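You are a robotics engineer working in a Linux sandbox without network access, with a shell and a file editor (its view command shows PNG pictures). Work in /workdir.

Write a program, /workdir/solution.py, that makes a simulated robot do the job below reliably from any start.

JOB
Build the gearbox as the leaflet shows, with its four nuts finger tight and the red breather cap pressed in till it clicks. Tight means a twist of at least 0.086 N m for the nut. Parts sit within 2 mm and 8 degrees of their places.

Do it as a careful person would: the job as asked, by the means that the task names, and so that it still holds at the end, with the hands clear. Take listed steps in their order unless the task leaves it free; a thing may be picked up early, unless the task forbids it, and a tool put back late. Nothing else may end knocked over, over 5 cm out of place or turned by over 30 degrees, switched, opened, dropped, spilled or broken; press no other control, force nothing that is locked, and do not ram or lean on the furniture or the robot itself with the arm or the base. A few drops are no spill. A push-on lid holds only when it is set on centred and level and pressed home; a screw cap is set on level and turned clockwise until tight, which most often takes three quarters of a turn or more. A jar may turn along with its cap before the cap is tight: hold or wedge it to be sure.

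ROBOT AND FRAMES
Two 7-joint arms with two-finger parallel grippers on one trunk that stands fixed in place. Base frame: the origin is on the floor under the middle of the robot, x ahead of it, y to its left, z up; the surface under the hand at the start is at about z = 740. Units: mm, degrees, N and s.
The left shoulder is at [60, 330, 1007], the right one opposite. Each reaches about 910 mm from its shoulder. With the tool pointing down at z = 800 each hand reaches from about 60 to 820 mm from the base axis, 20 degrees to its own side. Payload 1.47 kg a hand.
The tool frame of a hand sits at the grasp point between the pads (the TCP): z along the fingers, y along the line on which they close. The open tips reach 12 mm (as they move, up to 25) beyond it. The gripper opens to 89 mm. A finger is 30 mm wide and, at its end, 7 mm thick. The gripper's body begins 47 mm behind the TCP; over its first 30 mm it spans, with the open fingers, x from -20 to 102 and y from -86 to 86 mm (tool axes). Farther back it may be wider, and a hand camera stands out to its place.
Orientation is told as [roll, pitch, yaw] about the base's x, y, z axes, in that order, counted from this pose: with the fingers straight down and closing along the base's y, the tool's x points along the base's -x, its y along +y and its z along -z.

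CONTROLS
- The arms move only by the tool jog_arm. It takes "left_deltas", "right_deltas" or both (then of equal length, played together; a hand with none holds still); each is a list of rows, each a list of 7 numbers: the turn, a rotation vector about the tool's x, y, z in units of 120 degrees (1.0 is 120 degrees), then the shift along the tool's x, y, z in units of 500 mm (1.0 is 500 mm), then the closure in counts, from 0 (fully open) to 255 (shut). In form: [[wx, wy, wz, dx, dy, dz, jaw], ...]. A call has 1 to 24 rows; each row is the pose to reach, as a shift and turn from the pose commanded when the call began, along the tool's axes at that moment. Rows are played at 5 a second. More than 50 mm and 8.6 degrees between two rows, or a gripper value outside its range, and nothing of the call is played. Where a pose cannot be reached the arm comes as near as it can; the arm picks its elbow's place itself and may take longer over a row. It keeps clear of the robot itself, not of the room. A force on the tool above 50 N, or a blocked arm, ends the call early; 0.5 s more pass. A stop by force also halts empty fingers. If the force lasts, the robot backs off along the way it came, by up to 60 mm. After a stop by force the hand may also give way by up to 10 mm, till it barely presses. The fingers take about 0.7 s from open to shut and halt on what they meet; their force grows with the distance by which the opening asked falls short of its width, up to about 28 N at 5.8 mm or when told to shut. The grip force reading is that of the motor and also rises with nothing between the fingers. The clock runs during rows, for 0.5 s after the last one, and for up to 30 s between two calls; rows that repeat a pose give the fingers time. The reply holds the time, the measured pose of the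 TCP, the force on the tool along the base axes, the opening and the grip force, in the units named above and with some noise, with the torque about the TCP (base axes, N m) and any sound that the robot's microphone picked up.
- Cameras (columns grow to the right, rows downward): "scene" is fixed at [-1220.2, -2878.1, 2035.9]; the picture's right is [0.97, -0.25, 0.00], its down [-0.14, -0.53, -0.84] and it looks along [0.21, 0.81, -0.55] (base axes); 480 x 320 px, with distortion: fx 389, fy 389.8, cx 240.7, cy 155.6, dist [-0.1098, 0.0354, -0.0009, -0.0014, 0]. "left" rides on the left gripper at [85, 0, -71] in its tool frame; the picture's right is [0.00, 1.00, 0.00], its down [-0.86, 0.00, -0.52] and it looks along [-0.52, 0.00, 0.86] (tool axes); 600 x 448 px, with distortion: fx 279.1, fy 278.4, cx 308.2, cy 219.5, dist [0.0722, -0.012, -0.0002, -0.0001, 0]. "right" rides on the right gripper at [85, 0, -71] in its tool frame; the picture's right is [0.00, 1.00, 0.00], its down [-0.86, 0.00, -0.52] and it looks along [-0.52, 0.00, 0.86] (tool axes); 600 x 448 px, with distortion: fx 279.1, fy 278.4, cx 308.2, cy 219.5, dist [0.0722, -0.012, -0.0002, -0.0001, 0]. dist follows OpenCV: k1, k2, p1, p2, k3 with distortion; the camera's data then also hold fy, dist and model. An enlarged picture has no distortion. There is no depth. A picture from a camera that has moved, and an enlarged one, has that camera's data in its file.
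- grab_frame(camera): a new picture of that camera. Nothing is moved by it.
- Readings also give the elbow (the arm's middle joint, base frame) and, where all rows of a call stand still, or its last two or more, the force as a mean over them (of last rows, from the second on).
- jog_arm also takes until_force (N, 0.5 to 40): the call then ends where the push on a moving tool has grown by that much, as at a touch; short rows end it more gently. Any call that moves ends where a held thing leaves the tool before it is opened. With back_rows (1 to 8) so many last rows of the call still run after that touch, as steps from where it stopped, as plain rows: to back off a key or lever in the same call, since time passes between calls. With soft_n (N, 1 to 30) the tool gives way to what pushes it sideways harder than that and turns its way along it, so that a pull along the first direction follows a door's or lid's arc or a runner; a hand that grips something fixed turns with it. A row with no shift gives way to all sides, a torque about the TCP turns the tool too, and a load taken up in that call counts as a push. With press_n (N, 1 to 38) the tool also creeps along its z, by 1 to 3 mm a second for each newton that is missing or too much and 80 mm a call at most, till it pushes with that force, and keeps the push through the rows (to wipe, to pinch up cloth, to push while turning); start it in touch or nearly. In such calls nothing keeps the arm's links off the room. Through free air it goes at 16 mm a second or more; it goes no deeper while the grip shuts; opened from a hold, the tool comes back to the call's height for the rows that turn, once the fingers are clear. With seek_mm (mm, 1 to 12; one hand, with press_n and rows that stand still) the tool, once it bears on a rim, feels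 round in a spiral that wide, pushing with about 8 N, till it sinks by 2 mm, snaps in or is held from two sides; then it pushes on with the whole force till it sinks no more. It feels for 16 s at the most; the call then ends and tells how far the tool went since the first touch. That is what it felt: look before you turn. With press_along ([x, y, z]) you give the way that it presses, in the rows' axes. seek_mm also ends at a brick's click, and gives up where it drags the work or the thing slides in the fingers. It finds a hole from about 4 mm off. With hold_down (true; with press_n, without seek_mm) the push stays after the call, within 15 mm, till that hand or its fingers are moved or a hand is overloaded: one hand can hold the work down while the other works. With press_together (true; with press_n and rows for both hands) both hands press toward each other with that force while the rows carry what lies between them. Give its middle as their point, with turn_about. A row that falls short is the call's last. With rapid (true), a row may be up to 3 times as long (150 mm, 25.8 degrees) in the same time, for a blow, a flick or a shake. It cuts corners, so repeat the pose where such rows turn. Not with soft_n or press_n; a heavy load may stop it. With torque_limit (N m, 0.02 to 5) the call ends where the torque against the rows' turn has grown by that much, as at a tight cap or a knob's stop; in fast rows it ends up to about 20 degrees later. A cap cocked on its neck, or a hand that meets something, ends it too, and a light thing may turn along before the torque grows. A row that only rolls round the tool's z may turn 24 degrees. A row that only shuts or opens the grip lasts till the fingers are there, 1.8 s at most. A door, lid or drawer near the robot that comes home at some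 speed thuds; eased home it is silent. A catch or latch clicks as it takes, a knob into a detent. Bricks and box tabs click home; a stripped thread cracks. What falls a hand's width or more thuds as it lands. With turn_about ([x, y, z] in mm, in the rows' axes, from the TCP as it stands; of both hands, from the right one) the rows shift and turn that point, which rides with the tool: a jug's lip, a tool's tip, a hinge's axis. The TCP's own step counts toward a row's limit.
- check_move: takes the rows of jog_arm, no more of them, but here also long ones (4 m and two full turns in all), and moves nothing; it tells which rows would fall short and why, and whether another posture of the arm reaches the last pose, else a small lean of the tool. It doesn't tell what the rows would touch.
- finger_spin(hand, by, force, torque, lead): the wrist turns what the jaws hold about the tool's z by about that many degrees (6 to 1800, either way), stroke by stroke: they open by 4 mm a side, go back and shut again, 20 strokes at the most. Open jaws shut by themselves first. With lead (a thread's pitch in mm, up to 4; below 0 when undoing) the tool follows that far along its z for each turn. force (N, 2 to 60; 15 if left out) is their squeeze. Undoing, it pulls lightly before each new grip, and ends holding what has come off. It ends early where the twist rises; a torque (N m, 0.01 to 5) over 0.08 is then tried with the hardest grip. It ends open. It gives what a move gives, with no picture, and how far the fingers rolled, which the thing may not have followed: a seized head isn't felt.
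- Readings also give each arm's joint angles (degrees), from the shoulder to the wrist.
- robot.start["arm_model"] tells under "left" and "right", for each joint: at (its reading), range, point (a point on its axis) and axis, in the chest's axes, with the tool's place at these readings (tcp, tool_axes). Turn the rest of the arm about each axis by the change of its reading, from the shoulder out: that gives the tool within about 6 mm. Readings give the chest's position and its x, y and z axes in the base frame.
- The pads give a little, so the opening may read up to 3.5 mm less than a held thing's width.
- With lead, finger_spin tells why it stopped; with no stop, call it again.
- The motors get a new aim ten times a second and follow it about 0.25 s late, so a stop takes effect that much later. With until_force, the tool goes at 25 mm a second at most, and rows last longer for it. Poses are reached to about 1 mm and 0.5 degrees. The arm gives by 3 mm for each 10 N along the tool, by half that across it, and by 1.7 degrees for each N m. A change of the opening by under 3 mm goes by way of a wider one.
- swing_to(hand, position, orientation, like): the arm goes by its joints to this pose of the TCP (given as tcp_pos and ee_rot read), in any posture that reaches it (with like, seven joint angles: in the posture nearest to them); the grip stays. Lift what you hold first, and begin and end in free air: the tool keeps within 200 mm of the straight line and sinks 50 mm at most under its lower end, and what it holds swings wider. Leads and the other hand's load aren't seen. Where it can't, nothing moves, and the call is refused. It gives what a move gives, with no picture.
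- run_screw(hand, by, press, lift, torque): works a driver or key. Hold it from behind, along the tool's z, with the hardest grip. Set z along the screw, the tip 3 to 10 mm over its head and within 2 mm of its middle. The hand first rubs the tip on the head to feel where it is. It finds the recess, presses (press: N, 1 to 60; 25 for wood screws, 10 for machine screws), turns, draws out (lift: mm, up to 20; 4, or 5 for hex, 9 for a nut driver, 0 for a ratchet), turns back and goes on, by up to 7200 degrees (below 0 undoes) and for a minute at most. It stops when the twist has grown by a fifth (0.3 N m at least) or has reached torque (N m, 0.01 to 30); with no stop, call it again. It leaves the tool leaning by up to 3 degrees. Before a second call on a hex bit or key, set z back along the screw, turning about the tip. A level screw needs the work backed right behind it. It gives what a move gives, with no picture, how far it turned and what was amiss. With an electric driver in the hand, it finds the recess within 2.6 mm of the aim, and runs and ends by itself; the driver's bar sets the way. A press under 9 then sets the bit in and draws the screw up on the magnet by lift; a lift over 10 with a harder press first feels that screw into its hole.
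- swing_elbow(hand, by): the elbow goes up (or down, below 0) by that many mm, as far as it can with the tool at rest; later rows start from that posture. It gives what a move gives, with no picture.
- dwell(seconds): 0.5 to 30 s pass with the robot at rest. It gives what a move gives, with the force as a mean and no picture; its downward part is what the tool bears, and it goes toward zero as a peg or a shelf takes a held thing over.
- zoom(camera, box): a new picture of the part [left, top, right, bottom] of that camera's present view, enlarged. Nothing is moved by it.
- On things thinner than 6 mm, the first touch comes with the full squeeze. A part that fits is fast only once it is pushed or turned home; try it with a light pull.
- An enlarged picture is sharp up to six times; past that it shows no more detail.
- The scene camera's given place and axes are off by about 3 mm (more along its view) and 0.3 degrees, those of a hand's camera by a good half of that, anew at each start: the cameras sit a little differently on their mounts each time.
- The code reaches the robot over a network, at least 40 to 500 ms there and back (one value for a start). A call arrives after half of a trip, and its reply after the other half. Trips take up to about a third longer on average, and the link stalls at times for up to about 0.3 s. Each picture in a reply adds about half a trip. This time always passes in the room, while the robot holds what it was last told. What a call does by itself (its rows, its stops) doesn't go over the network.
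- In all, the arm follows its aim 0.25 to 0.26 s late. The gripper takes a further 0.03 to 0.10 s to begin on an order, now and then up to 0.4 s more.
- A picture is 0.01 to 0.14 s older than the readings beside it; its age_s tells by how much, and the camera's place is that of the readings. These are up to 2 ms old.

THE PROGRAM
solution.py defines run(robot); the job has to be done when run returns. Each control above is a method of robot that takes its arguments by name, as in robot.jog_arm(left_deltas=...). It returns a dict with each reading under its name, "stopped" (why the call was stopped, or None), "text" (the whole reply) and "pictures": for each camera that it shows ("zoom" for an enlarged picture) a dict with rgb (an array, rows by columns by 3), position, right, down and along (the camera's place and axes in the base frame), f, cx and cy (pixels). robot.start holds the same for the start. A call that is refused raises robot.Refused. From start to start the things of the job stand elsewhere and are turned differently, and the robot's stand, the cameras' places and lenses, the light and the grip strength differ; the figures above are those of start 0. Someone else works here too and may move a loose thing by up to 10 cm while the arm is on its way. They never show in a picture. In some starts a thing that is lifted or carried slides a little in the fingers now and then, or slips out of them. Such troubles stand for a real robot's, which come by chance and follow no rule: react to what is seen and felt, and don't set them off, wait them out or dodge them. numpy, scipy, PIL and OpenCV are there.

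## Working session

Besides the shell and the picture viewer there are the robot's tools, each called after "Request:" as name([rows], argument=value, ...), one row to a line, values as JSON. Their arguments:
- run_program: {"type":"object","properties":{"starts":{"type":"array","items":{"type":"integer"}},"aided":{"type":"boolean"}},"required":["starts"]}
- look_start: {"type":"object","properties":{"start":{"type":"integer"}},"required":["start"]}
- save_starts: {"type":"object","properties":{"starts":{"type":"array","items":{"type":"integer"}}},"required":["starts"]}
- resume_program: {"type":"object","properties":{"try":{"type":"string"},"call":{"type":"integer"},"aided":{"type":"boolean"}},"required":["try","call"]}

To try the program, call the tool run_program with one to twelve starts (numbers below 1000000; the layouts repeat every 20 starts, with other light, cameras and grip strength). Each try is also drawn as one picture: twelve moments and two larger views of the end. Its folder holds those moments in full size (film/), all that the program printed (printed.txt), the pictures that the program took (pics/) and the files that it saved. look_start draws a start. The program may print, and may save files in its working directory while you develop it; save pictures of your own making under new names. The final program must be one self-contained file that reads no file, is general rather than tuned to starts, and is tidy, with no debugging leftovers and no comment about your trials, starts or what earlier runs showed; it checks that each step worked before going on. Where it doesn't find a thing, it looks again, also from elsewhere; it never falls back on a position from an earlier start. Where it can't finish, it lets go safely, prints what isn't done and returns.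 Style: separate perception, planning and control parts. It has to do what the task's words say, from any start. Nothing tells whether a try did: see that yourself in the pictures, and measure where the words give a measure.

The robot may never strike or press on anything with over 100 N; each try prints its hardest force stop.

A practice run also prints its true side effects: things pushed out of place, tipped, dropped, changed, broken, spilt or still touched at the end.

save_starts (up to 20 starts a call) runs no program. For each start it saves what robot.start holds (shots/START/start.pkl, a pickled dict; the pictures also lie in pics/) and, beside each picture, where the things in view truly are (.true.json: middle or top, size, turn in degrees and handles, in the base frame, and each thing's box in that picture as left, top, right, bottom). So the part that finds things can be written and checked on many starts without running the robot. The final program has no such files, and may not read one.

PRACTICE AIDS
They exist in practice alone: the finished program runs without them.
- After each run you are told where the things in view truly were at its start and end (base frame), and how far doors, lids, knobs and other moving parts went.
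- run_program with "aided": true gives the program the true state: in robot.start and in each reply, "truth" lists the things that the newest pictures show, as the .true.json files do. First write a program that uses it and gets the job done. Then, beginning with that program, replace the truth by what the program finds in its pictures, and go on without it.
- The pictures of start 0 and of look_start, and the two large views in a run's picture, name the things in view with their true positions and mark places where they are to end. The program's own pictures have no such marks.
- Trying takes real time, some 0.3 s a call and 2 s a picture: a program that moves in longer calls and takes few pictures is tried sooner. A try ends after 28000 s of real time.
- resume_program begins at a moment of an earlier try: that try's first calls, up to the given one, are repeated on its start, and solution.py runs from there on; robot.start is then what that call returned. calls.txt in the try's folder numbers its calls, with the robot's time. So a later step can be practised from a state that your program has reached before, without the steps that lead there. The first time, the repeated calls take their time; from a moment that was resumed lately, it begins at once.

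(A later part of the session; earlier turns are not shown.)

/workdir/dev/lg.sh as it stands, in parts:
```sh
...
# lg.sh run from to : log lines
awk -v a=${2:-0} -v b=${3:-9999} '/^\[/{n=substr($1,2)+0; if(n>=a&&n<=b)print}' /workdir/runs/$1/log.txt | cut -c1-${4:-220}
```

Request:
run_program(starts=[54,55,56,58,59,48,41,44,43,42,50,52], aided=true)

```text
start 54: the program ran to its end; ended at 2854 s after 1203 calls; force stops 0; side effects: wg output on the floor; picture: runs/019_start54/film.png
truly, at the start (base frame, mm): ball bearing middle [481.0, -436.0, 744.0], turned -139.0 degrees; ball bearing middle [657.0, -371.0, 744.0], turned -68.0 degrees; ball bearing middle [357.0, -230.0, 744.0], turned -20.0 degrees; ball bearing middle [557.0, -444.0, 744.0], turned 168.0 degrees; ball bearing middle [629.0, -286.0, 744.0], turned -42.0 degrees; ball bearing middle [354.0, -487.0, 744.0], turned 61.0 degrees; pinion shaft middle [397.0, -7.0, 782.0], turned 19.0 degrees; short shaft middle [362.0, 71.0, 779.0], turned -90.0 degrees; long shaft middle [363.0, 236.0, 787.0], turned -90.0 degrees; large gear middle [473.0, -279.0, 750.0], turned -19.0 degrees; small gear middle [438.0, -369.0, 750.0], turned 141.0 degrees; large gear middle [746.0, -457.0, 750.0], turned -79.0 degrees; gearbox cover middle [535.0, 256.0, 763.0], turned -88.0 degrees; nut middle [406.0, -275.0, 746.0], turned -147.0 degrees; nut middle [601.0, -490.0, 746.0], turned 93.0 degrees; nut middle [660.0, -151.0, 746.0], turned 142.0 degrees
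truly, at the end (base frame, mm): ball bearing middle [481.0, -436.0, 744.0], turned -139.0 degrees; ball bearing middle [557.0, -444.0, 744.0], turned 168.0 degrees; ball bearing middle [354.0, -487.0, 744.0], turned 61.0 degrees; pinion shaft middle [500.0, -52.0, 789.0], turned -64.0 degrees; large gear middle [473.0, -279.0, 750.0], turned -19.0 degrees; small gear middle [438.0, -369.0, 750.0], turned 141.0 degrees; large gear middle [746.0, -457.0, 750.0], turned -79.0 degrees; gearbox cover middle [535.0, 256.0, 763.0], turned -88.0 degrees; nut middle [406.0, -275.0, 746.0], turned -147.0 degrees; nut middle [601.0, -490.0, 746.0], turned 93.0 degrees; breather cap middle [603.0, 105.0, 751.0], turned 82.0 degrees; shaft block middle [362.0, 153.0, 746.0], turned -90.0 degrees; gear case middle [500.0, -100.0, 778.0], turned -90.0 degrees
long shaft: let fall
long shaft: no long shaft is in sight
long shaft: no long shaft is in sight
long shaft: no long shaft is in sight
long shaft: no long shaft is in sight
long shaft: no long shaft is in sight
FAILED long shaft

start 55: the program ran to its end; ended at 1948 s after 737 calls; force stops 0; side effects: none; picture: runs/019_start55/film.png
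truly, at the start (base frame, mm): ball bearing middle [588.0, -499.0, 744.0], turned -75.0 degrees; ball bearing middle [449.0, -41.0, 744.0], turned -54.0 degrees; ball bearing middle [422.0, -242.0, 744.0], turned 107.0 degrees; ball bearing middle [602.0, -253.0, 744.0], turned -39.0 degrees; ball bearing middle [453.0, -104.0, 744.0], turned -20.0 degrees; ball bearing middle [496.0, -411.0, 744.0], turned -137.0 degrees; pinion shaft middle [485.0, 82.0, 782.0], turned -117.0 degrees; short shaft middle [508.0, 160.0, 779.0], turned -90.0 degrees; long shaft middle [507.0, 325.0, 787.0], turned -90.0 degrees; large gear middle [752.0, -14.0, 750.0], turned -113.0 degrees; small gear middle [682.0, -284.0, 750.0], turned 46.0 degrees; large gear middle [626.0, -383.0, 750.0], turned 160.0 degrees; gearbox cover middle [678.0, 280.0, 763.0], turned 95.0 degrees; nut middle [541.0, -192.0, 746.0], turned -163.0 degrees; nut middle [724.0, -180.0, 746.0], turned -143.0 degrees; nut middle [685.0, -225.0, 746.0], turned 116.0 degrees
truly, at the end (base frame, mm): ball bearing middle [588.0, -499.0, 744.0], turned -75.0 degrees; ball bearing middle [601.0, -86.0, 751.0], turned 12.0 degrees; ball bearing middle [496.0, -411.0, 744.0], turned -137.0 degrees; pinion shaft middle [600.0, -2.0, 789.0], turned -67.0 degrees; short shaft middle [601.0, -44.0, 781.0], turned -87.0 degrees; long shaft middle [601.0, -86.0, 789.0], turned -149.0 degrees; large gear middle [481.0, -501.0, 750.0], turned -139.0 degrees; small gear middle [629.0, -82.0, 762.0], turned 92.0 degrees; large gear middle [600.0, -44.0, 767.0], turned -87.0 degrees; gearbox cover middle [678.0, 280.0, 763.0], turned 95.0 degrees; shaft block middle [507.0, 242.0, 746.0], turned -90.0 degrees
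short shaft: let fall
small gear: let fall
small gear: the fingers missed the small gear
small gear: the fingers missed the small gear
small gear: the fingers met something on the way to the small gear
small gear: the fingers met something on the way to the small gear
small gear: the fingers missed the small gear
FAILED small gear

start 56: the program ran to its end; ended at 2318 s after 1149 calls; force stops 0; side effects: none; picture: runs/019_start56/film.png
truly, at the start (base frame, mm): ball bearing middle [343.0, -500.0, 744.0], turned 10.0 degrees; ball bearing middle [499.0, -496.0, 744.0], turned 16.0 degrees; ball bearing middle [372.0, -423.0, 744.0], turned -174.0 degrees; ball bearing middle [348.0, -558.0, 744.0], turned -110.0 degrees; ball bearing middle [406.0, -267.0, 744.0], turned 60.0 degrees; ball bearing middle [724.0, -479.0, 744.0], turned 138.0 degrees; pinion shaft middle [271.0, 106.0, 782.0], turned 130.0 degrees; short shaft middle [335.0, 89.0, 779.0], turned -92.0 degrees; long shaft middle [342.0, 254.0, 787.0], turned -92.0 degrees; large gear middle [520.0, -267.0, 750.0], turned -45.0 degrees; small gear middle [359.0, -336.0, 750.0], turned 23.0 degrees; large gear middle [506.0, -405.0, 750.0], turned -1.0 degrees; gearbox cover middle [495.0, 231.0, 763.0], turned -19.0 degrees; nut middle [334.0, -124.0, 746.0], turned 7.0 degrees; nut middle [343.0, -80.0, 746.0], turned 108.0 degrees; nut middle [562.0, -471.0, 746.0], turned 72.0 degrees
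truly, at the end (base frame, mm): ball bearing middle [450.0, -135.0, 808.0], turned -25.0 degrees; gearbox cover middle [450.0, -99.0, 790.0], turned -90.0 degrees; nut middle [417.0, -168.0, 810.0], turned 31.0 degrees; nut middle [562.0, -471.0, 746.0], turned 72.0 degrees; nut middle [270.0, -366.0, 746.0], turned 96.0 degrees; shaft block middle [338.0, 171.0, 746.0], turned -92.0 degrees; gear case middle [450.0, -100.0, 777.0], turned -90.0 degrees
lower input bearing: the ball bearing slipped out of the fingers
lower output bearing: the ball bearing slipped out of the fingers
pinion shaft: the pinion shaft slipped out of the fingers
short shaft: let fall
short shaft: the short shaft slipped out of the fingers
small gear: let fall
output large gear: let fall
breather cap: let fall

start 58: the program ran to its end; ended at 2207 s after 993 calls; force stops 0; side effects: none; picture: runs/019_start58/film.png
truly, at the start (base frame, mm): ball bearing middle [639.0, 112.0, 744.0], turned 175.0 degrees; ball bearing middle [445.0, -110.0, 744.0], turned -173.0 degrees; ball bearing middle [321.0, -189.0, 744.0], turned -19.0 degrees; ball bearing middle [395.0, -282.0, 744.0], turned -170.0 degrees; ball bearing middle [390.0, 139.0, 744.0], turned 136.0 degrees; ball bearing middle [456.0, -38.0, 744.0], turned 88.0 degrees; pinion shaft middle [463.0, 420.0, 782.0], turned -49.0 degrees; short shaft middle [361.0, 270.0, 779.0], turned -94.0 degrees; long shaft middle [371.0, 435.0, 787.0], turned -94.0 degrees; large gear middle [399.0, 28.0, 750.0], turned 94.0 degrees; small gear middle [580.0, -86.0, 750.0], turned -21.0 degrees; large gear middle [560.0, -295.0, 750.0], turned 81.0 degrees; gearbox cover middle [584.0, 345.0, 763.0], turned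 -1.0 degrees; nut middle [519.0, -42.0, 746.0], turned 76.0 degrees; nut middle [626.0, -226.0, 746.0], turned -76.0 degrees; nut middle [487.0, -225.0, 746.0], turned 18.0 degrees
truly, at the end (base frame, mm): ball bearing middle [501.0, 148.0, 809.0], turned -146.0 degrees; ball bearing middle [501.0, 64.0, 808.0], turned -124.0 degrees; pinion shaft middle [501.0, 148.0, 789.0], turned -12.0 degrees; gearbox cover middle [501.0, 99.0, 790.0], turned -90.0 degrees; nut middle [467.0, 32.0, 810.0], turned 89.0 degrees; shaft block middle [366.0, 352.0, 746.0], turned -94.0 degrees; gear case middle [500.0, 100.0, 777.0], turned -90.0 degrees
middle large gear: let fall
small gear: let fall
cover: let fall
cover: the cover slipped out of the fingers
upper middle bearing: the ball bearing slipped out of the fingers
breather cap: let fall
breather cap: the breather cap slipped out of the fingers
nut 1: let fall

start 59: the program ran to its end; ended at 1918 s after 923 calls; force stops 0; side effects: none; picture: runs/019_start59/film.png
truly, at the start (base frame, mm): ball bearing middle [553.0, -265.0, 744.0], turned -157.0 degrees; ball bearing middle [332.0, -163.0, 744.0], turned -36.0 degrees; ball bearing middle [294.0, -80.0, 744.0], turned -63.0 degrees; ball bearing middle [594.0, -397.0, 744.0], turned 67.0 degrees; ball bearing middle [411.0, 43.0, 744.0], turned 52.0 degrees; ball bearing middle [306.0, -305.0, 744.0], turned 18.0 degrees; pinion shaft middle [399.0, 105.0, 782.0], turned -46.0 degrees; short shaft middle [323.0, 63.0, 779.0], turned -87.0 degrees; long shaft middle [313.0, 228.0, 787.0], turned -87.0 degrees; large gear middle [558.0, -136.0, 750.0], turned -9.0 degrees; small gear middle [465.0, -356.0, 750.0], turned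 -61.0 degrees; large gear middle [447.0, -451.0, 750.0], turned 11.0 degrees; gearbox cover middle [509.0, 111.0, 763.0], turned 90.0 degrees; nut middle [524.0, -392.0, 746.0], turned 47.0 degrees; nut middle [401.0, -268.0, 746.0], turned 55.0 degrees; nut middle [274.0, -419.0, 746.0], turned 86.0 degrees
truly, at the end (base frame, mm): ball bearing middle [451.0, -136.0, 808.0], turned 123.0 degrees; gearbox cover middle [451.0, -100.0, 790.0], turned -90.0 degrees; nut middle [524.0, -392.0, 746.0], turned 47.0 degrees; nut middle [418.0, -168.0, 810.0], turned 91.0 degrees; nut middle [274.0, -419.0, 746.0], turned 86.0 degrees; nut middle [331.0, -438.0, 746.0], turned 119.0 degrees; shaft block middle [318.0, 146.0, 746.0], turned -87.0 degrees; gear case middle [451.0, -100.0, 777.0], turned -90.0 degrees
short shaft: let fall
long shaft: let fall
cover: no hand can bring the cover to the case
breather cap: let fall
nut 1: let fall

start 48: the program ran to its end; ended at 2865 s after 1210 calls; force stops 0; side effects: none; picture: runs/019_start48/film.png
truly, at the start (base frame, mm): ball bearing middle [485.0, -238.0, 744.0], turned -58.0 degrees; ball bearing middle [314.0, -24.0, 744.0], turned 129.0 degrees; ball bearing middle [399.0, -74.0, 744.0], turned -89.0 degrees; ball bearing middle [613.0, -501.0, 744.0], turned -78.0 degrees; ball bearing middle [664.0, -397.0, 744.0], turned 90.0 degrees; ball bearing middle [650.0, -293.0, 744.0], turned -30.0 degrees; pinion shaft middle [302.0, 275.0, 782.0], turned -3.0 degrees; short shaft middle [372.0, 99.0, 779.0], turned -93.0 degrees; long shaft middle [381.0, 264.0, 787.0], turned -93.0 degrees; large gear middle [360.0, -316.0, 750.0], turned 172.0 degrees; small gear middle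 [629.0, -82.0, 750.0], turned -82.0 degrees; large gear middle [423.0, -422.0, 750.0], turned 86.0 degrees; gearbox cover middle [530.0, 229.0, 763.0], turned 114.0 degrees; nut middle [591.0, -159.0, 746.0], turned -6.0 degrees; nut middle [587.0, 113.0, 746.0], turned 72.0 degrees; nut middle [524.0, -285.0, 746.0], turned -81.0 degrees
truly, at the end (base frame, mm): ball bearing middle [500.0, -86.0, 751.0], turned -35.0 degrees; ball bearing middle [500.0, -44.0, 751.0], turned 124.0 degrees; ball bearing middle [500.0, -2.0, 751.0], turned -30.0 degrees; ball bearing middle [613.0, -501.0, 744.0], turned -78.0 degrees; ball bearing middle [664.0, -397.0, 744.0], turned 90.0 degrees; pinion shaft middle [500.0, -2.0, 789.0], turned -65.0 degrees; short shaft middle [474.0, -47.0, 753.0], turned 179.0 degrees; long shaft middle [381.0, 264.0, 787.0], turned -93.0 degrees; large gear middle [360.0, -316.0, 750.0], turned 172.0 degrees; large gear middle [423.0, -422.0, 750.0], turned 86.0 degrees; gearbox cover middle [530.0, 229.0, 763.0], turned 114.0 degrees; nut middle [587.0, 113.0, 746.0], turned 72.0 degrees; shaft block middle [376.0, 181.0, 746.0], turned -93.0 degrees
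lower middle bearing: the fingers missed the ball bearing
pinion shaft: let fall
short shaft: let fall
short shaft: no short shaft is in sight
short shaft: no short shaft is in sight
short shaft: no short shaft is in sight
short shaft: no short shaft is in sight
short shaft: no short shaft is within reach
FAILED short shaft

start 41: the program ran to its end; ended at 1972 s after 877 calls; force stops 0; side effects: wg bearing4 on the floor; picture: runs/019_start41/film.png
truly, at the start (base frame, mm): ball bearing middle [426.0, -76.0, 744.0], turned 143.0 degrees; ball bearing middle [682.0, -162.0, 744.0], turned 123.0 degrees; ball bearing middle [620.0, -100.0, 744.0], turned 48.0 degrees; ball bearing middle [696.0, 69.0, 744.0], turned 67.0 degrees; ball bearing middle [707.0, -63.0, 744.0], turned -72.0 degrees; ball bearing middle [538.0, -111.0, 744.0], turned -94.0 degrees; pinion shaft middle [355.0, 195.0, 782.0], turned 165.0 degrees; short shaft middle [420.0, 215.0, 779.0], turned -98.0 degrees; long shaft middle [443.0, 378.0, 787.0], turned -98.0 degrees; large gear middle [563.0, -194.0, 750.0], turned -167.0 degrees; small gear middle [624.0, -264.0, 750.0], turned -177.0 degrees; large gear middle [400.0, -361.0, 750.0], turned -34.0 degrees; gearbox cover middle [577.0, 270.0, 763.0], turned -83.0 degrees; nut middle [704.0, 236.0, 746.0], turned 95.0 degrees; nut middle [441.0, -19.0, 746.0], turned 175.0 degrees; nut middle [490.0, -119.0, 746.0], turned 63.0 degrees
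truly, at the end (base frame, mm): ball bearing middle [551.0, 98.0, 809.0], turned 165.0 degrees; ball bearing middle [550.0, 56.0, 809.0], turned 139.0 degrees; short shaft middle [550.0, 56.0, 781.0], turned -152.0 degrees; long shaft middle [550.0, 14.0, 789.0], turned -151.0 degrees; large gear middle [550.0, 14.0, 788.0], turned -32.0 degrees; gearbox cover middle [550.0, 50.0, 790.0], turned -90.0 degrees; nut middle [704.0, 236.0, 746.0], turned 95.0 degrees; nut middle [554.0, -361.0, 746.0], turned 95.0 degrees; breather cap middle [690.0, 366.0, 751.0], turned -136.0 degrees; shaft block middle [431.0, 297.0, 746.0], turned -98.0 degrees
middle large gear: let fall
small gear: let fall
upper input bearing: let fall
upper output bearing: the ball bearing slipped out of the fingers
upper output bearing: the fingers missed the ball bearing
upper output bearing: the fingers missed the ball bearing
upper output bearing: the fingers missed the ball bearing
upper output bearing: the fingers missed the ball bearing
upper output bearing: the fingers missed the ball bearing
FAILED upper output bearing

start 44: the program ran to its end; ended at 2986 s after 1256 calls; force stops 0; side effects: none; picture: runs/019_start44/film.png
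truly, at the start (base frame, mm): ball bearing middle [346.0, -49.0, 744.0], turned -104.0 degrees; ball bearing middle [372.0, 106.0, 744.0], turned -108.0 degrees; ball bearing middle [478.0, -141.0, 744.0], turned -78.0 degrees; ball bearing middle [398.0, -67.0, 744.0], turned -15.0 degrees; ball bearing middle [413.0, -138.0, 744.0], turned -125.0 degrees; ball bearing middle [704.0, -268.0, 744.0], turned 84.0 degrees; pinion shaft middle [596.0, 171.0, 782.0], turned 166.0 degrees; short shaft middle [324.0, 237.0, 779.0], turned -92.0 degrees; long shaft middle [330.0, 402.0, 787.0], turned -92.0 degrees; large gear middle [382.0, -241.0, 750.0], turned 7.0 degrees; small gear middle [300.0, 5.0, 750.0], turned 28.0 degrees; large gear middle [518.0, -352.0, 750.0], turned 126.0 degrees; gearbox cover middle [580.0, 314.0, 763.0], turned -174.0 degrees; nut middle [652.0, -360.0, 746.0], turned -166.0 degrees; nut middle [657.0, -319.0, 746.0], turned 25.0 degrees; nut middle [466.0, -247.0, 746.0], turned -160.0 degrees
truly, at the end (base frame, mm): ball bearing middle [507.0, 56.0, 809.0], turned -42.0 degrees; ball bearing middle [507.0, 98.0, 809.0], turned -67.0 degrees; pinion shaft middle [506.0, 98.0, 790.0], turned -134.0 degrees; gearbox cover middle [507.0, 50.0, 790.0], turned -90.0 degrees; nut middle [652.0, -360.0, 746.0], turned -166.0 degrees; breather cap middle [403.0, 203.0, 751.0], turned 75.0 degrees; shaft block middle [326.0, 320.0, 746.0], turned -93.0 degrees
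lower middle bearing: the ball bearing slipped out of the fingers
lower middle bearing: the ball bearing slipped out of the fingers
lower output bearing: the right arm fell short of its pose
lower output bearing: the right arm fell short of its pose
short shaft: let fall
cover: let fall
upper output bearing: no ball bearing is within reach
upper output bearing: the fingers missed the ball bearing
upper output bearing: the fingers missed the ball bearing
upper output bearing: the fingers missed the ball bearing
upper output bearing: the fingers missed the ball bearing
upper output bearing: the fingers missed the ball bearing
FAILED upper output bearing

start 43: the program ran to its end; ended at 1070 s after 537 calls; force stops 0; side effects: none; picture: runs/019_start43/film.png
truly, at the start (base frame, mm): ball bearing middle [412.0, -201.0, 744.0], turned -11.0 degrees; ball bearing middle [386.0, 19.0, 744.0], turned 123.0 degrees; ball bearing middle [521.0, -278.0, 744.0], turned -8.0 degrees; ball bearing middle [463.0, -338.0, 744.0], turned 104.0 degrees; ball bearing middle [449.0, 159.0, 744.0], turned 63.0 degrees; ball bearing middle [492.0, -48.0, 744.0], turned -89.0 degrees; pinion shaft middle [511.0, 253.0, 782.0], turned 62.0 degrees; short shaft middle [399.0, 305.0, 779.0], turned -94.0 degrees; long shaft middle [410.0, 470.0, 787.0], turned -94.0 degrees; large gear middle [503.0, -121.0, 750.0], turned 159.0 degrees; small gear middle [701.0, -138.0, 750.0], turned -123.0 degrees; large gear middle [691.0, 20.0, 750.0], turned -32.0 degrees; gearbox cover middle [595.0, 413.0, 763.0], turned 15.0 degrees; nut middle [705.0, 133.0, 746.0], turned -135.0 degrees; nut middle [426.0, -115.0, 746.0], turned 101.0 degrees; nut middle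 [393.0, 103.0, 746.0], turned 51.0 degrees
truly, at the end (base frame, mm): ball bearing middle [463.0, -338.0, 744.0], turned 104.0 degrees; ball bearing middle [550.0, 148.0, 751.0], turned 11.0 degrees; pinion shaft middle [511.0, 253.0, 782.0], turned 62.0 degrees; short shaft middle [399.0, 305.0, 779.0], turned -94.0 degrees; long shaft middle [410.0, 470.0, 787.0], turned -94.0 degrees; large gear middle [691.0, 20.0, 750.0], turned -32.0 degrees; gearbox cover middle [595.0, 413.0, 763.0], turned 15.0 degrees; nut middle [393.0, 103.0, 746.0], turned 51.0 degrees; breather cap middle [636.0, 95.0, 751.0], turned -101.0 degrees; shaft block middle [405.0, 387.0, 746.0], turned -94.0 degrees
lower input bearing: let fall
lower input bearing: the ball bearing slipped out of the fingers
lower input bearing: the fingers missed the ball bearing
lower input bearing: the fingers missed the ball bearing
lower input bearing: the fingers missed the ball bearing
lower input bearing: the fingers missed the ball bearing
FAILED lower input bearing

start 42: the program ran to its end; ended at 1355 s after 682 calls; force stops 0; side effects: none; picture: runs/019_start42/film.png
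truly, at the start (base frame, mm): ball bearing middle [444.0, -163.0, 744.0], turned 49.0 degrees; ball bearing middle [614.0, -159.0, 744.0], turned -123.0 degrees; ball bearing middle [440.0, -89.0, 744.0], turned -134.0 degrees; ball bearing middle [692.0, -124.0, 744.0], turned 175.0 degrees; ball bearing middle [680.0, -406.0, 744.0], turned 53.0 degrees; ball bearing middle [640.0, -79.0, 744.0], turned 87.0 degrees; pinion shaft middle [434.0, 145.0, 782.0], turned -179.0 degrees; short shaft middle [414.0, 207.0, 779.0], turned -80.0 degrees; long shaft middle [385.0, 370.0, 787.0], turned -80.0 degrees; large gear middle [415.0, 22.0, 750.0], turned -58.0 degrees; small gear middle [606.0, -324.0, 750.0], turned 125.0 degrees; large gear middle [425.0, -330.0, 750.0], turned -45.0 degrees; gearbox cover middle [604.0, 250.0, 763.0], turned 155.0 degrees; nut middle [630.0, -246.0, 746.0], turned 60.0 degrees; nut middle [684.0, -353.0, 746.0], turned 139.0 degrees; nut middle [521.0, -365.0, 746.0], turned 99.0 degrees
truly, at the end (base frame, mm): ball bearing middle [549.0, -36.0, 808.0], turned 81.0 degrees; gearbox cover middle [549.0, 0.0, 790.0], turned -90.0 degrees; nut middle [521.0, -365.0, 746.0], turned 99.0 degrees; nut middle [516.0, -68.0, 810.0], turned -31.0 degrees; shaft block middle [399.0, 288.0, 746.0], turned -80.0 degrees
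long shaft: let fall
output large gear: let fall
breather cap: let fall

start 50: the program ran to its end; ended at 1962 s after 948 calls; force stops 0; side effects: none; picture: runs/019_start50/film.png
truly, at the start (base frame, mm): ball bearing middle [548.0, -225.0, 744.0], turned -84.0 degrees; ball bearing middle [333.0, -93.0, 744.0], turned 11.0 degrees; ball bearing middle [354.0, -180.0, 744.0], turned -9.0 degrees; ball bearing middle [331.0, -263.0, 744.0], turned 167.0 degrees; ball bearing middle [461.0, -282.0, 744.0], turned -4.0 degrees; pinion shaft middle [370.0, 403.0, 782.0], turned -180.0 degrees; short shaft middle [311.0, 259.0, 779.0], turned -83.0 degrees; long shaft middle [290.0, 422.0, 787.0], turned -83.0 degrees; large gear middle [432.0, -135.0, 750.0], turned 44.0 degrees; small gear middle [342.0, -319.0, 750.0], turned -137.0 degrees; large gear middle [608.0, -358.0, 750.0], turned 47.0 degrees; gearbox cover middle [458.0, 248.0, 763.0], turned 45.0 degrees; nut middle [487.0, -47.0, 746.0], turned -152.0 degrees; leaflet middle [704.0, 119.0, 873.0], turned -92.0 degrees; gear case middle [400.0, 50.0, 778.0], turned -90.0 degrees; shaft block middle [301.0, 341.0, 746.0], turned -83.0 degrees
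truly, at the end (base frame, mm): ball bearing middle [399.0, 98.0, 809.0], turned -47.0 degrees; ball bearing middle [399.0, 14.0, 808.0], turned 36.0 degrees; pinion shaft middle [399.0, 98.0, 789.0], turned 166.0 degrees; gearbox cover middle [399.0, 50.0, 790.0], turned -90.0 degrees; nut middle [366.0, -18.0, 810.0], turned 148.0 degrees; shaft block middle [301.0, 340.0, 746.0], turned -83.0 degrees
lower output bearing: let fall
pinion shaft: let fall
long shaft: let fall
small gear: let fall
cover: let fall
breather cap: let fall
nut 1: let fall

start 52: the program ran to its end; ended at 1840 s after 881 calls; force stops 0; side effects: none; picture: runs/019_start52/film.png
truly, at the start (base frame, mm): ball bearing middle [416.0, -58.0, 744.0], turned 112.0 degrees; ball bearing middle [384.0, -440.0, 744.0], turned -106.0 degrees; ball bearing middle [661.0, -148.0, 744.0], turned 164.0 degrees; ball bearing middle [493.0, -483.0, 744.0], turned -28.0 degrees; ball bearing middle [438.0, 53.0, 744.0], turned -160.0 degrees; ball bearing middle [611.0, -412.0, 744.0], turned 80.0 degrees; pinion shaft middle [598.0, 378.0, 782.0], turned -156.0 degrees; short shaft middle [470.0, 113.0, 779.0], turned -92.0 degrees; long shaft middle [476.0, 278.0, 787.0], turned -92.0 degrees; large gear middle [400.0, -130.0, 750.0], turned -94.0 degrees; small gear middle [413.0, -243.0, 750.0], turned 101.0 degrees; large gear middle [532.0, -334.0, 750.0], turned 110.0 degrees; gearbox cover middle [608.0, 204.0, 763.0], turned 80.0 degrees; nut middle [659.0, 69.0, 746.0], turned 79.0 degrees; nut middle [613.0, -228.0, 746.0], turned 36.0 degrees; nut middle [671.0, -210.0, 746.0], turned 130.0 degrees
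truly, at the end (base frame, mm): ball bearing middle [550.0, -86.0, 808.0], turned 39.0 degrees; gearbox cover middle [549.0, -50.0, 790.0], turned -90.0 degrees; nut middle [517.0, -118.0, 810.0], turned 89.0 degrees; nut middle [486.0, -401.0, 746.0], turned 102.0 degrees; shaft block middle [473.0, 196.0, 746.0], turned -92.0 degrees
lower middle bearing: the ball bearing slipped out of the fingers
pinion shaft: let fall
upper middle bearing: the ball bearing slipped out of the fingers
breather cap: the breather cap slipped out of the fingers
breather cap: let fall
nut 1: let fall
```

```bash
cd /workdir; cat > dev/ev.sh <<'E'
#!/bin/bash
# ev.sh run pattern from to width
grep -E "$2" /workdir/runs/$1/log.txt | awk -v a=${3:-0} -v b=${4:-99999} '{n=substr($1,2)+0; if(n>=a&&n<=b)print}' | sed -E 's/ [0-9]+s w[0-9]+ c[0-9]+//g; s/ +/ /g; s/([0-9]\.[0-9])[0-9]/\1/g' | cut -c1-${5:-140}
E
chmod +x dev/ev.sh; echo == 43; dev/ev.sh 019_start43 "SETBACK|closer|plan|DROP|put down|TRUTH ball|gripped|SURVEYED" 0 400; echo == 44; dev/ev.sh 019_start44 "SETBACK|closer|plan ball|DROP|put down|SHORT|SURVEYED" 0 1000;
```

```text
== 43
[84] SURVEYED 18 missing []
[84] plan ball bearing left [449.0 159.0 767.8 -0. 0. 149.8] 42.0 77.9 direct
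[88] plan ball bearing left [449.0 158.5 767.8 -0. -0. 151.0] 42.0 77.9 direct
[91] gripped ball bearing 30.0 27.9 [-0.2 -0.6 -0.0 0. -0.1 -0.0]
[93] DROP at row 6 of 10 [449.0 158.5 874.3 -0. -0. 151.0]
[93] SETBACK lower input bearing let fall
[99] TRUTH ball bearing [446.0, 160.0, 744.0] tilt 0
[170] closer ball bearing [446.4 160.2 744.6 ] [446.5 160.0 744.5] 0.2 fit 0.7
[170] SURVEYED 18 missing []
[170] plan ball bearing left [446.6 160.1 767.9 0.2 -0.0 144.7] 42.0 77.9 direct
[172] plan ball bearing left [446.4 160.0 767.9 0.2 -0.0 144.6] 42.0 77.9 direct
[175] gripped ball bearing 29.2 27.3 [ 0.0 -0.3 0.1 -0.1 0.0 -0.0]
[178] SETBACK lower input bearing the ball bearing slipped out of the fingers
[184] TRUTH ball bearing [550.0, 148.0, 751.0] tilt 0
[251] closer nut [ 425.8 -114.9 746.1] [ 425.6 -115.1 746.2] 2.2 fit 0.8
[271] closer ball bearing [504.4 131.7 803.3] [516.6 138.7 811.7] 75.8 fit 0.6
[271] SURVEYED 18 missing []
[271] plan ball bearing right [504.1 133.4 832.6 16.6 -5.0 -5.6] 42.0 49.5 RELAY 76>10
[276] gripped ball bearing 0.0 22.7 [-0.2 0.1 -0.3 0.0 -0.0 0.1]
[276] SETBACK lower input bearing the fingers missed the ball bearing
[357] closer ball bearing [503.8 133.4 805.0] [516.2 138.9 812.1] 76.1 fit 0.6
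[357] SURVEYED 18 missing []
[357] plan ball bearing right [497.0 135.1 827.5 21. -23.8 -13.5] 42.0 52.5 RELAY 76>10
[362] gripped ball bearing 0.1 22.7 [-0.1 -0.4 0.2 0. -0.0 0.1]
[362] SETBACK lower input bearing the fingers missed the ball bearing
== 44
[82] SURVEYED 18 missing []
[82] plan ball bearing left [371.9 105.2 767.8 -0. -0. 89.8] 42.0 77.5 direct
[86] plan ball bearing left [371.6 105.7 767.8 0. -0. 88.7] 42.0 77.5 direct
[104] plan ball bearing right [398.6 -66.9 767.8 0. -0. -47.9] 42.0 13.3 direct
[108] plan ball bearing right [398.4 -66.7 767.8 0. -0. -48.3] 42.0 13.3 direct
[114] SETBACK lower middle bearing the ball bearing slipped out of the fingers
[192] closer ball bearing [474.8 14.6 753.6] [474.6 15.0 754.0] 13.5 fit 0.8
[192] SURVEYED 17 missing []
[192] plan ball bearing left [474.6 27.0 774.7 0. 0. 90. ] 43.0 276.9 RELAY 14>14
[197] SETBACK lower middle bearing the ball bearing slipped out of the fingers
[199] SHORT left [477.6 29.9 876.7 -0.4 0.2 90. ] [ -3.8 -0.6 -10.4 0.4 -0.3 0.1 ]
[272] closer ball bearing [507.6 96.7 752.3] [507.5 98.6 750.7] 0.3 fit 0.8
[272] SURVEYED 17 missing []
[272] plan ball bearing right [346.2 -49.1 767.8 -0. 0. -77.2 ] 42.0 12.9 direct
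[276] plan ball bearing right [346.1 -48.8 767.8 -0. -0. -78.5] 42.0 12.9 direct
[294] plan ball bearing right [ 478.2 -140.8 767.8 0. -0. -139.9] 42.0 19.4 direct
[296] plan ball bearing right [ 478.0 -140.6 767.8 0. -0. -139.9] 42.0 19.4 direct
[306] SHORT right [508.5 14.3 785.1 -0.1 -0.0 -89.0] [ 2.3 0.3 7.0 -0.0 0.0 -0.0]
[307] SHORT right [508.5 14.3 785.1 -0.1 -0.0 -89.0] [ 2.6 1.4 6.6 -0.0 0.3 -0.0]
[307] SETBACK lower output bearing the right arm fell short of its pose
[308] SHORT right [511.2 15.7 881.2 -0.2 0.3 -89.1 ] [ -5.1 -2.7 -14.0 0. -0.5 0. ]
[313] put down ball bearing [ 0.3 1.5 -0.0] 0.1 [-0.6 0. 0.3]
[371] SURVEYED 16 missing []
[371] plan ball bearing right [ 413.1 -138.1 767.8 0. -0. -90.1] 42.0 19.0 direct
[373] plan ball bearing right [ 412.7 -137.7 767.8 0. -0. -89.9] 42.0 19.0 direct
[383] SHORT right [508.6 14.6 783.2 -0.1 -0.0 -88.9] [2.4 3.4 8.9 0.0 0.2 0.0]
[384] SHORT right [508.6 14.6 783.2 -0.1 -0.0 -88.9] [ 4.5 1.7 8.4 0.3 0.4 -0.1]
[384] SETBACK lower output bearing the right arm fell short of its pose
[385] SHORT right [513.2 16.4 879.4 0.2 0.4 -89.1 ] [ -5.3 -1.2 -16.5 -0.3 -0.9 0.2 ]
[390] put down ball bearing [-1.1 2.7 -0. ] 0.2 [-0.2 0.3 0.4]
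[448] SURVEYED 16 missing []
[448] plan ball bearing right [ 439.7 -297.7 767.8 -0. -0. -90.7] 42.0 19.0 direct
[450] plan ball bearing right [ 439.2 -297.4 767.8 -0. -0. -91.1] 42.0 19.0 direct
[494] DROP at row 4 of 11 [428.3 133.9 911.7 -0. -0.0 89.5]
[494] SETBACK short shaft let fall
[561] closer short shaft [416.9 126.6 746.9] [416.9 126.7 746.7] 93.0 fit 0.7
[585] closer ball bearing [515.2 41.6 783.2] [509.0 55.9 750.5] 18.4 fit 0.6
[585] SURVEYED 14 missing []
[597] put down short shaft [-1.0 0.2 1.2] 80.2 [ 0.2 0.2 -0.3]
[612] closer short shaft [ 397.7 -136.3 746.7] [ 397.7 -136.3 746.9] 92.9 fit 0.7
[626] put down short shaft [-0.1 -0.6 0.9] 0.1 [-0.2 0.3 0.7]
[741] DROP at row 7 of 15 [535.6 150.4 915.5 -0.0 -0. 71.7]
[741] SETBACK cover let fall
[796] closer cover [565.5 157.2 788.7] [565.4 157.3 789.0] 19.5 fit 0.8
[814] closer ball bearing [466.4 6.8 782.3] [473.0 14.6 761.1] 82.5 fit 0.7
[814] SURVEYED 9 missing []
[826] put down cover [-1.1 -0.7 0.1] 0.2 [ 0. -0.1 -3.2]
[844] plan ball bearing right [ 704.9 -264.3 769.1 -0. -15. -268.4] 42.0 36.1 RELAY 0>0
[849] plan ball bearing right [ 704.2 -264.0 769.1 -0. -15. -266.3] 42.0 35.8 RELAY 0>0
[860] put down ball bearing [0.2 0.0 0.0] 0.3 [-0.2 -1. 0.3]
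[863] plan ball bearing right [ 380.2 -240. 767.8 0. 0. -119.8] 42.0 35.9 direct
[865] plan ball bearing right [ 380.5 -240.3 767.8 -0. -0. -119.3] 42.0 35.9 direct
[883] plan ball bearing right [ 400.3 -358.7 767.8 -0. 0. -139.1] 42.0 30.6 direct
[885] plan ball bearing right [ 400.2 -358.3 767.8 -0. -0. -138.6] 42.0 30.6 direct
[903] SETBACK upper output bearing no ball bearing is within reach
[955] closer ball bearing [506.9 55.9 808.4] [507.2 55.9 808.8] 0.4 fit 0.8
[955] SURVEYED 6 missing []
[955] plan ball bearing left [507.3 56.0 832.1 0.2 0.3 92.5] 42.0 61.1 direct
[957] plan ball bearing left [507.0 55.6 832.1 0.2 0.3 91.9] 42.0 58.9 direct
[960] SETBACK upper output bearing the fingers missed the ball bearing
```

```bash
cd /workdir && echo == 41; dev/ev.sh 019_start41 "SETBACK|closer|plan|DROP|put down|gripped|SURVEYED" 480 720; echo == 59; dev/ev.sh 019_start59 "SETBACK cover|plan cover|put down cover|inspect cover" 100 2000; echo; grep -h elbow runs/019*/log.txt | sed -E 's/ [0-9]+s w[0-9]+ c[0-9]+//g; s/ +/ /g' | cut -c1-90 | head -8; grep -c leant runs/019*/replies.txt | grep -v ":0"
```

```text
== 41
[480] gripped ball bearing 30.2 28.3 [-0.8 -0.5 0.2 0.0 0.0 0.1]
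[495] plan ball bearing right [ 701.0 -70.9 766.3 0. 0. -128.6] 42.0 20.0 RELAY 0>0
[497] plan ball bearing right [ 701.3 -71. 766.3 0. 0. -126.6] 42.0 20.1 RELAY 0>0
[500] gripped ball bearing 29.6 27.8 [ 0.6 -0.5 0.6 -0. -0. -0.2]
[507] put down ball bearing [ 0.4 -0.3 0.0] 0.1 [ 0. 0.7 -0.2]
[510] plan ball bearing right [ 681.3 -162.0 767.8 0. -0. -109.8] 42.0 33.0 direct
[512] plan ball bearing right [ 681.6 -161.8 767.8 0. -0. -107.9] 42.0 33.0 direct
[515] gripped ball bearing 29.7 28.2 [ 0.1 0.3 -0.1 0.1 0.2 0.3]
[530] plan ball bearing right [ 420.4 -300.3 767.8 0. 0. -129.6] 42.0 30.7 direct
[532] plan ball bearing right [ 420.6 -300.8 767.8 -0. -0. -131.0] 42.0 30.7 direct
[535] gripped ball bearing 29.6 28.1 [ 0.0 -0.5 0.6 -0.1 0. 0.1]
[538] SETBACK upper output bearing the ball bearing slipped out of the fingers
[592] closer nut [703.1 235.8 746.2] [703.1 235.6 746.0] 0.1 fit 0.8
[610] closer ball bearing [550.2 55.8 808.8] [550.0 55.7 808.6] 0.3 fit 0.9
[610] SURVEYED 6 missing []
[610] plan ball bearing left [550.0 55.6 832.0 -0.0 -0.3 92.3] 42.0 58.4 direct
[612] plan ball bearing left [549.9 55.3 832.0 -0.0 -0.3 91.7] 42.0 58.8 direct
[615] gripped ball bearing 36.6 27.7 [ 0.3 -0.5 1.0 -0.1 0.0 -0.1]
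[615] SETBACK upper output bearing the fingers missed the ball bearing
[675] closer ball bearing [549.8 55.7 808.8] [549.8 55.8 808.7] 0.6 fit 0.8
[675] SURVEYED 6 missing []
[675] plan ball bearing right [549.9 55.5 832.0 -0.2 0.5 -95.3] 42.0 59.5 direct
[679] plan ball bearing right [549.7 55.4 832.0 -0.1 0.5 -85.3] 42.0 59.1 direct
[682] gripped ball bearing 37.3 28.0 [-0.2 1.1 0.7 -0.1 -0.1 -0.0]
[682] SETBACK upper output bearing the fingers missed the ball bearing
== 59
[200] inspect cover [508.9 111.2 740. ] -179.6 moved [0.1 0.0] fit 0.8
[337] inspect cover [508.9 111.0 740. ] -179.6 moved [ 0.0 -0.1] fit 0.7
[452] plan cover left [506.8 114.8 803.7 0. -0. 102.3] 49.3 11.9 RELAY 0>0
[456] inspect cover [508.9 111.3 740. ] -179.6 moved [-0.0 0.3] fit 0.7
[456] plan cover left [506.8 115.1 803.7 0. -0. 102.4 ] 49.3 11.9 RELAY 0>0
[466] put down cover [-0.3 0.7 0.6] 0.1 [-0.1 -0.2 -4. ]
[469] plan cover left [476.4 143.6 803.7 0. 0. 120.0] 49.3 11.7 RELAY 0>0
[471] inspect cover [479.6 140.4 740. ] -161.6 moved [ 0.0 -0.2] fit 0.7
[471] plan cover left [476.4 143.3 803.7 -0. -0. 120.3] 49.3 11.7 RELAY 0>0
[481] put down cover [-0.2 -0.1 -0.1] 0.3 [ 0. -0.5 -2.8]
[484] plan cover left [476.6 142.9 803.7 0. 0. 119.9] 49.3 11.7 RELAY 0>0
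[486] inspect cover [479.6 140.3 740. ] -161.7 moved [-0.1 0.3] fit 0.7
[486] plan cover left [476.4 143.2 803.7 -0. -0. 120.2] 49.3 11.7 RELAY 0>0
[496] put down cover [-0.0 -0.2 -0.0] 0.3 [ 0.8 0.8 -3.4]
[499] plan cover left [476.8 142.7 803.7 0. 0. 120.1] 49.3 11.7 RELAY 0>0
[501] inspect cover [479.9 140.1 740. ] -161.6 moved [-0.0 0.2] fit 0.7
[501] plan cover left [476.8 143.0 803.7 -0. 0. 120.3] 49.3 11.7 RELAY 0>0
[511] put down cover [0.0 0.5 0.1] 0.2 [ 0.3 -0.3 -3.8]
[514] plan cover left [476.9 143.4 803.7 0. 0. 120. ] 49.3 11.7 RELAY 0>0
[516] inspect cover [480.0 140.6 740. ] -161.7 moved [-0.0 0.1] fit 0.7
[516] plan cover left [476.9 143.5 803.7 -0. -0. 120.2] 49.3 11.7 RELAY 0>0
[526] put down cover [-0.0 0.2 0.0] 0.0 [ 1. -0.7 -2.9]
[529] plan cover left [476.8 143.1 803.7 0. 0. 119.9] 49.3 11.7 RELAY 0>0
[531] inspect cover [479.4 140.4 740. ] -161.9 moved [-0.5 0.2] fit 0.7
[531] plan cover left [476.3 143.4 803.7 -0. -0. 120.0] 49.3 11.7 RELAY 0>0
[541] put down cover [ 0.0 -0.3 0.3] 0.1 [ 0.5 0.2 -2.7]
[544] SETBACK cover no hand can bring the cover to the case
[605] plan cover left [480.8 143.9 803.9 0.0 0.1 95.8] 49.3 11.8 RELAY 0>0
[607] inspect cover [480.0 139.6 740.1] -161.9 moved [0.1 0.0] fit 0.7
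[607] plan cover left [480.9 144.0 803.9 0.0 0.1 96.0] 49.3 11.8 RELAY 0>0
[617] put down cover [-0. 0.0 0.2] 0.2 [-0.4 0.5 -3.3]
[620] plan cover right [ 484.0 135.6 803.8 0. 0. -216.0] 49.3 13.1 direct
[624] inspect cover [480.8 139.9 740. ] -138.1 moved [ 0.8 -0.1] fit 0.7
[624] plan cover right [ 484.8 135.4 803.8 -0. 0. -216.1] 49.3 13.2 direct

[298] elbow [ 125.7 354.7 1296.6] [-0.1 0.47 0.51 -0.1 0. -0.1 ]
[585] elbow [ 114.9 -348.9 1300.9] [ 0.25 -0.26 0.86 -0.4 0.08 -0.56]
[622] elbow [ 169.3 401.5 1272.9] [-0.56 0.58 0.07 -0.48 -0. -0.48]
[285] elbow [ 124.3 378.3 1293.7] [-0.03 0.04 -0.35 0.16 0.08 0.16]
[768] elbow [ 118.6 -342.2 1298.3] [ 0.19 0.2 -0.01 0.4 0. 0.48]
[333] elbow [ 119.2 -357.2 1298.6] [-0.45 -0.3 0.26 -0.14 -0.32 -0.32]
[737] elbow [ 182.7 369.6 1276.1] [ 0.37 -0.48 -0.21 0.14 0.08 0.22]
[589] elbow [ 85.4 367.7 1303.7] [ 0.47 -0.11 -0.18 -0.64 0.08 -0.46]
```

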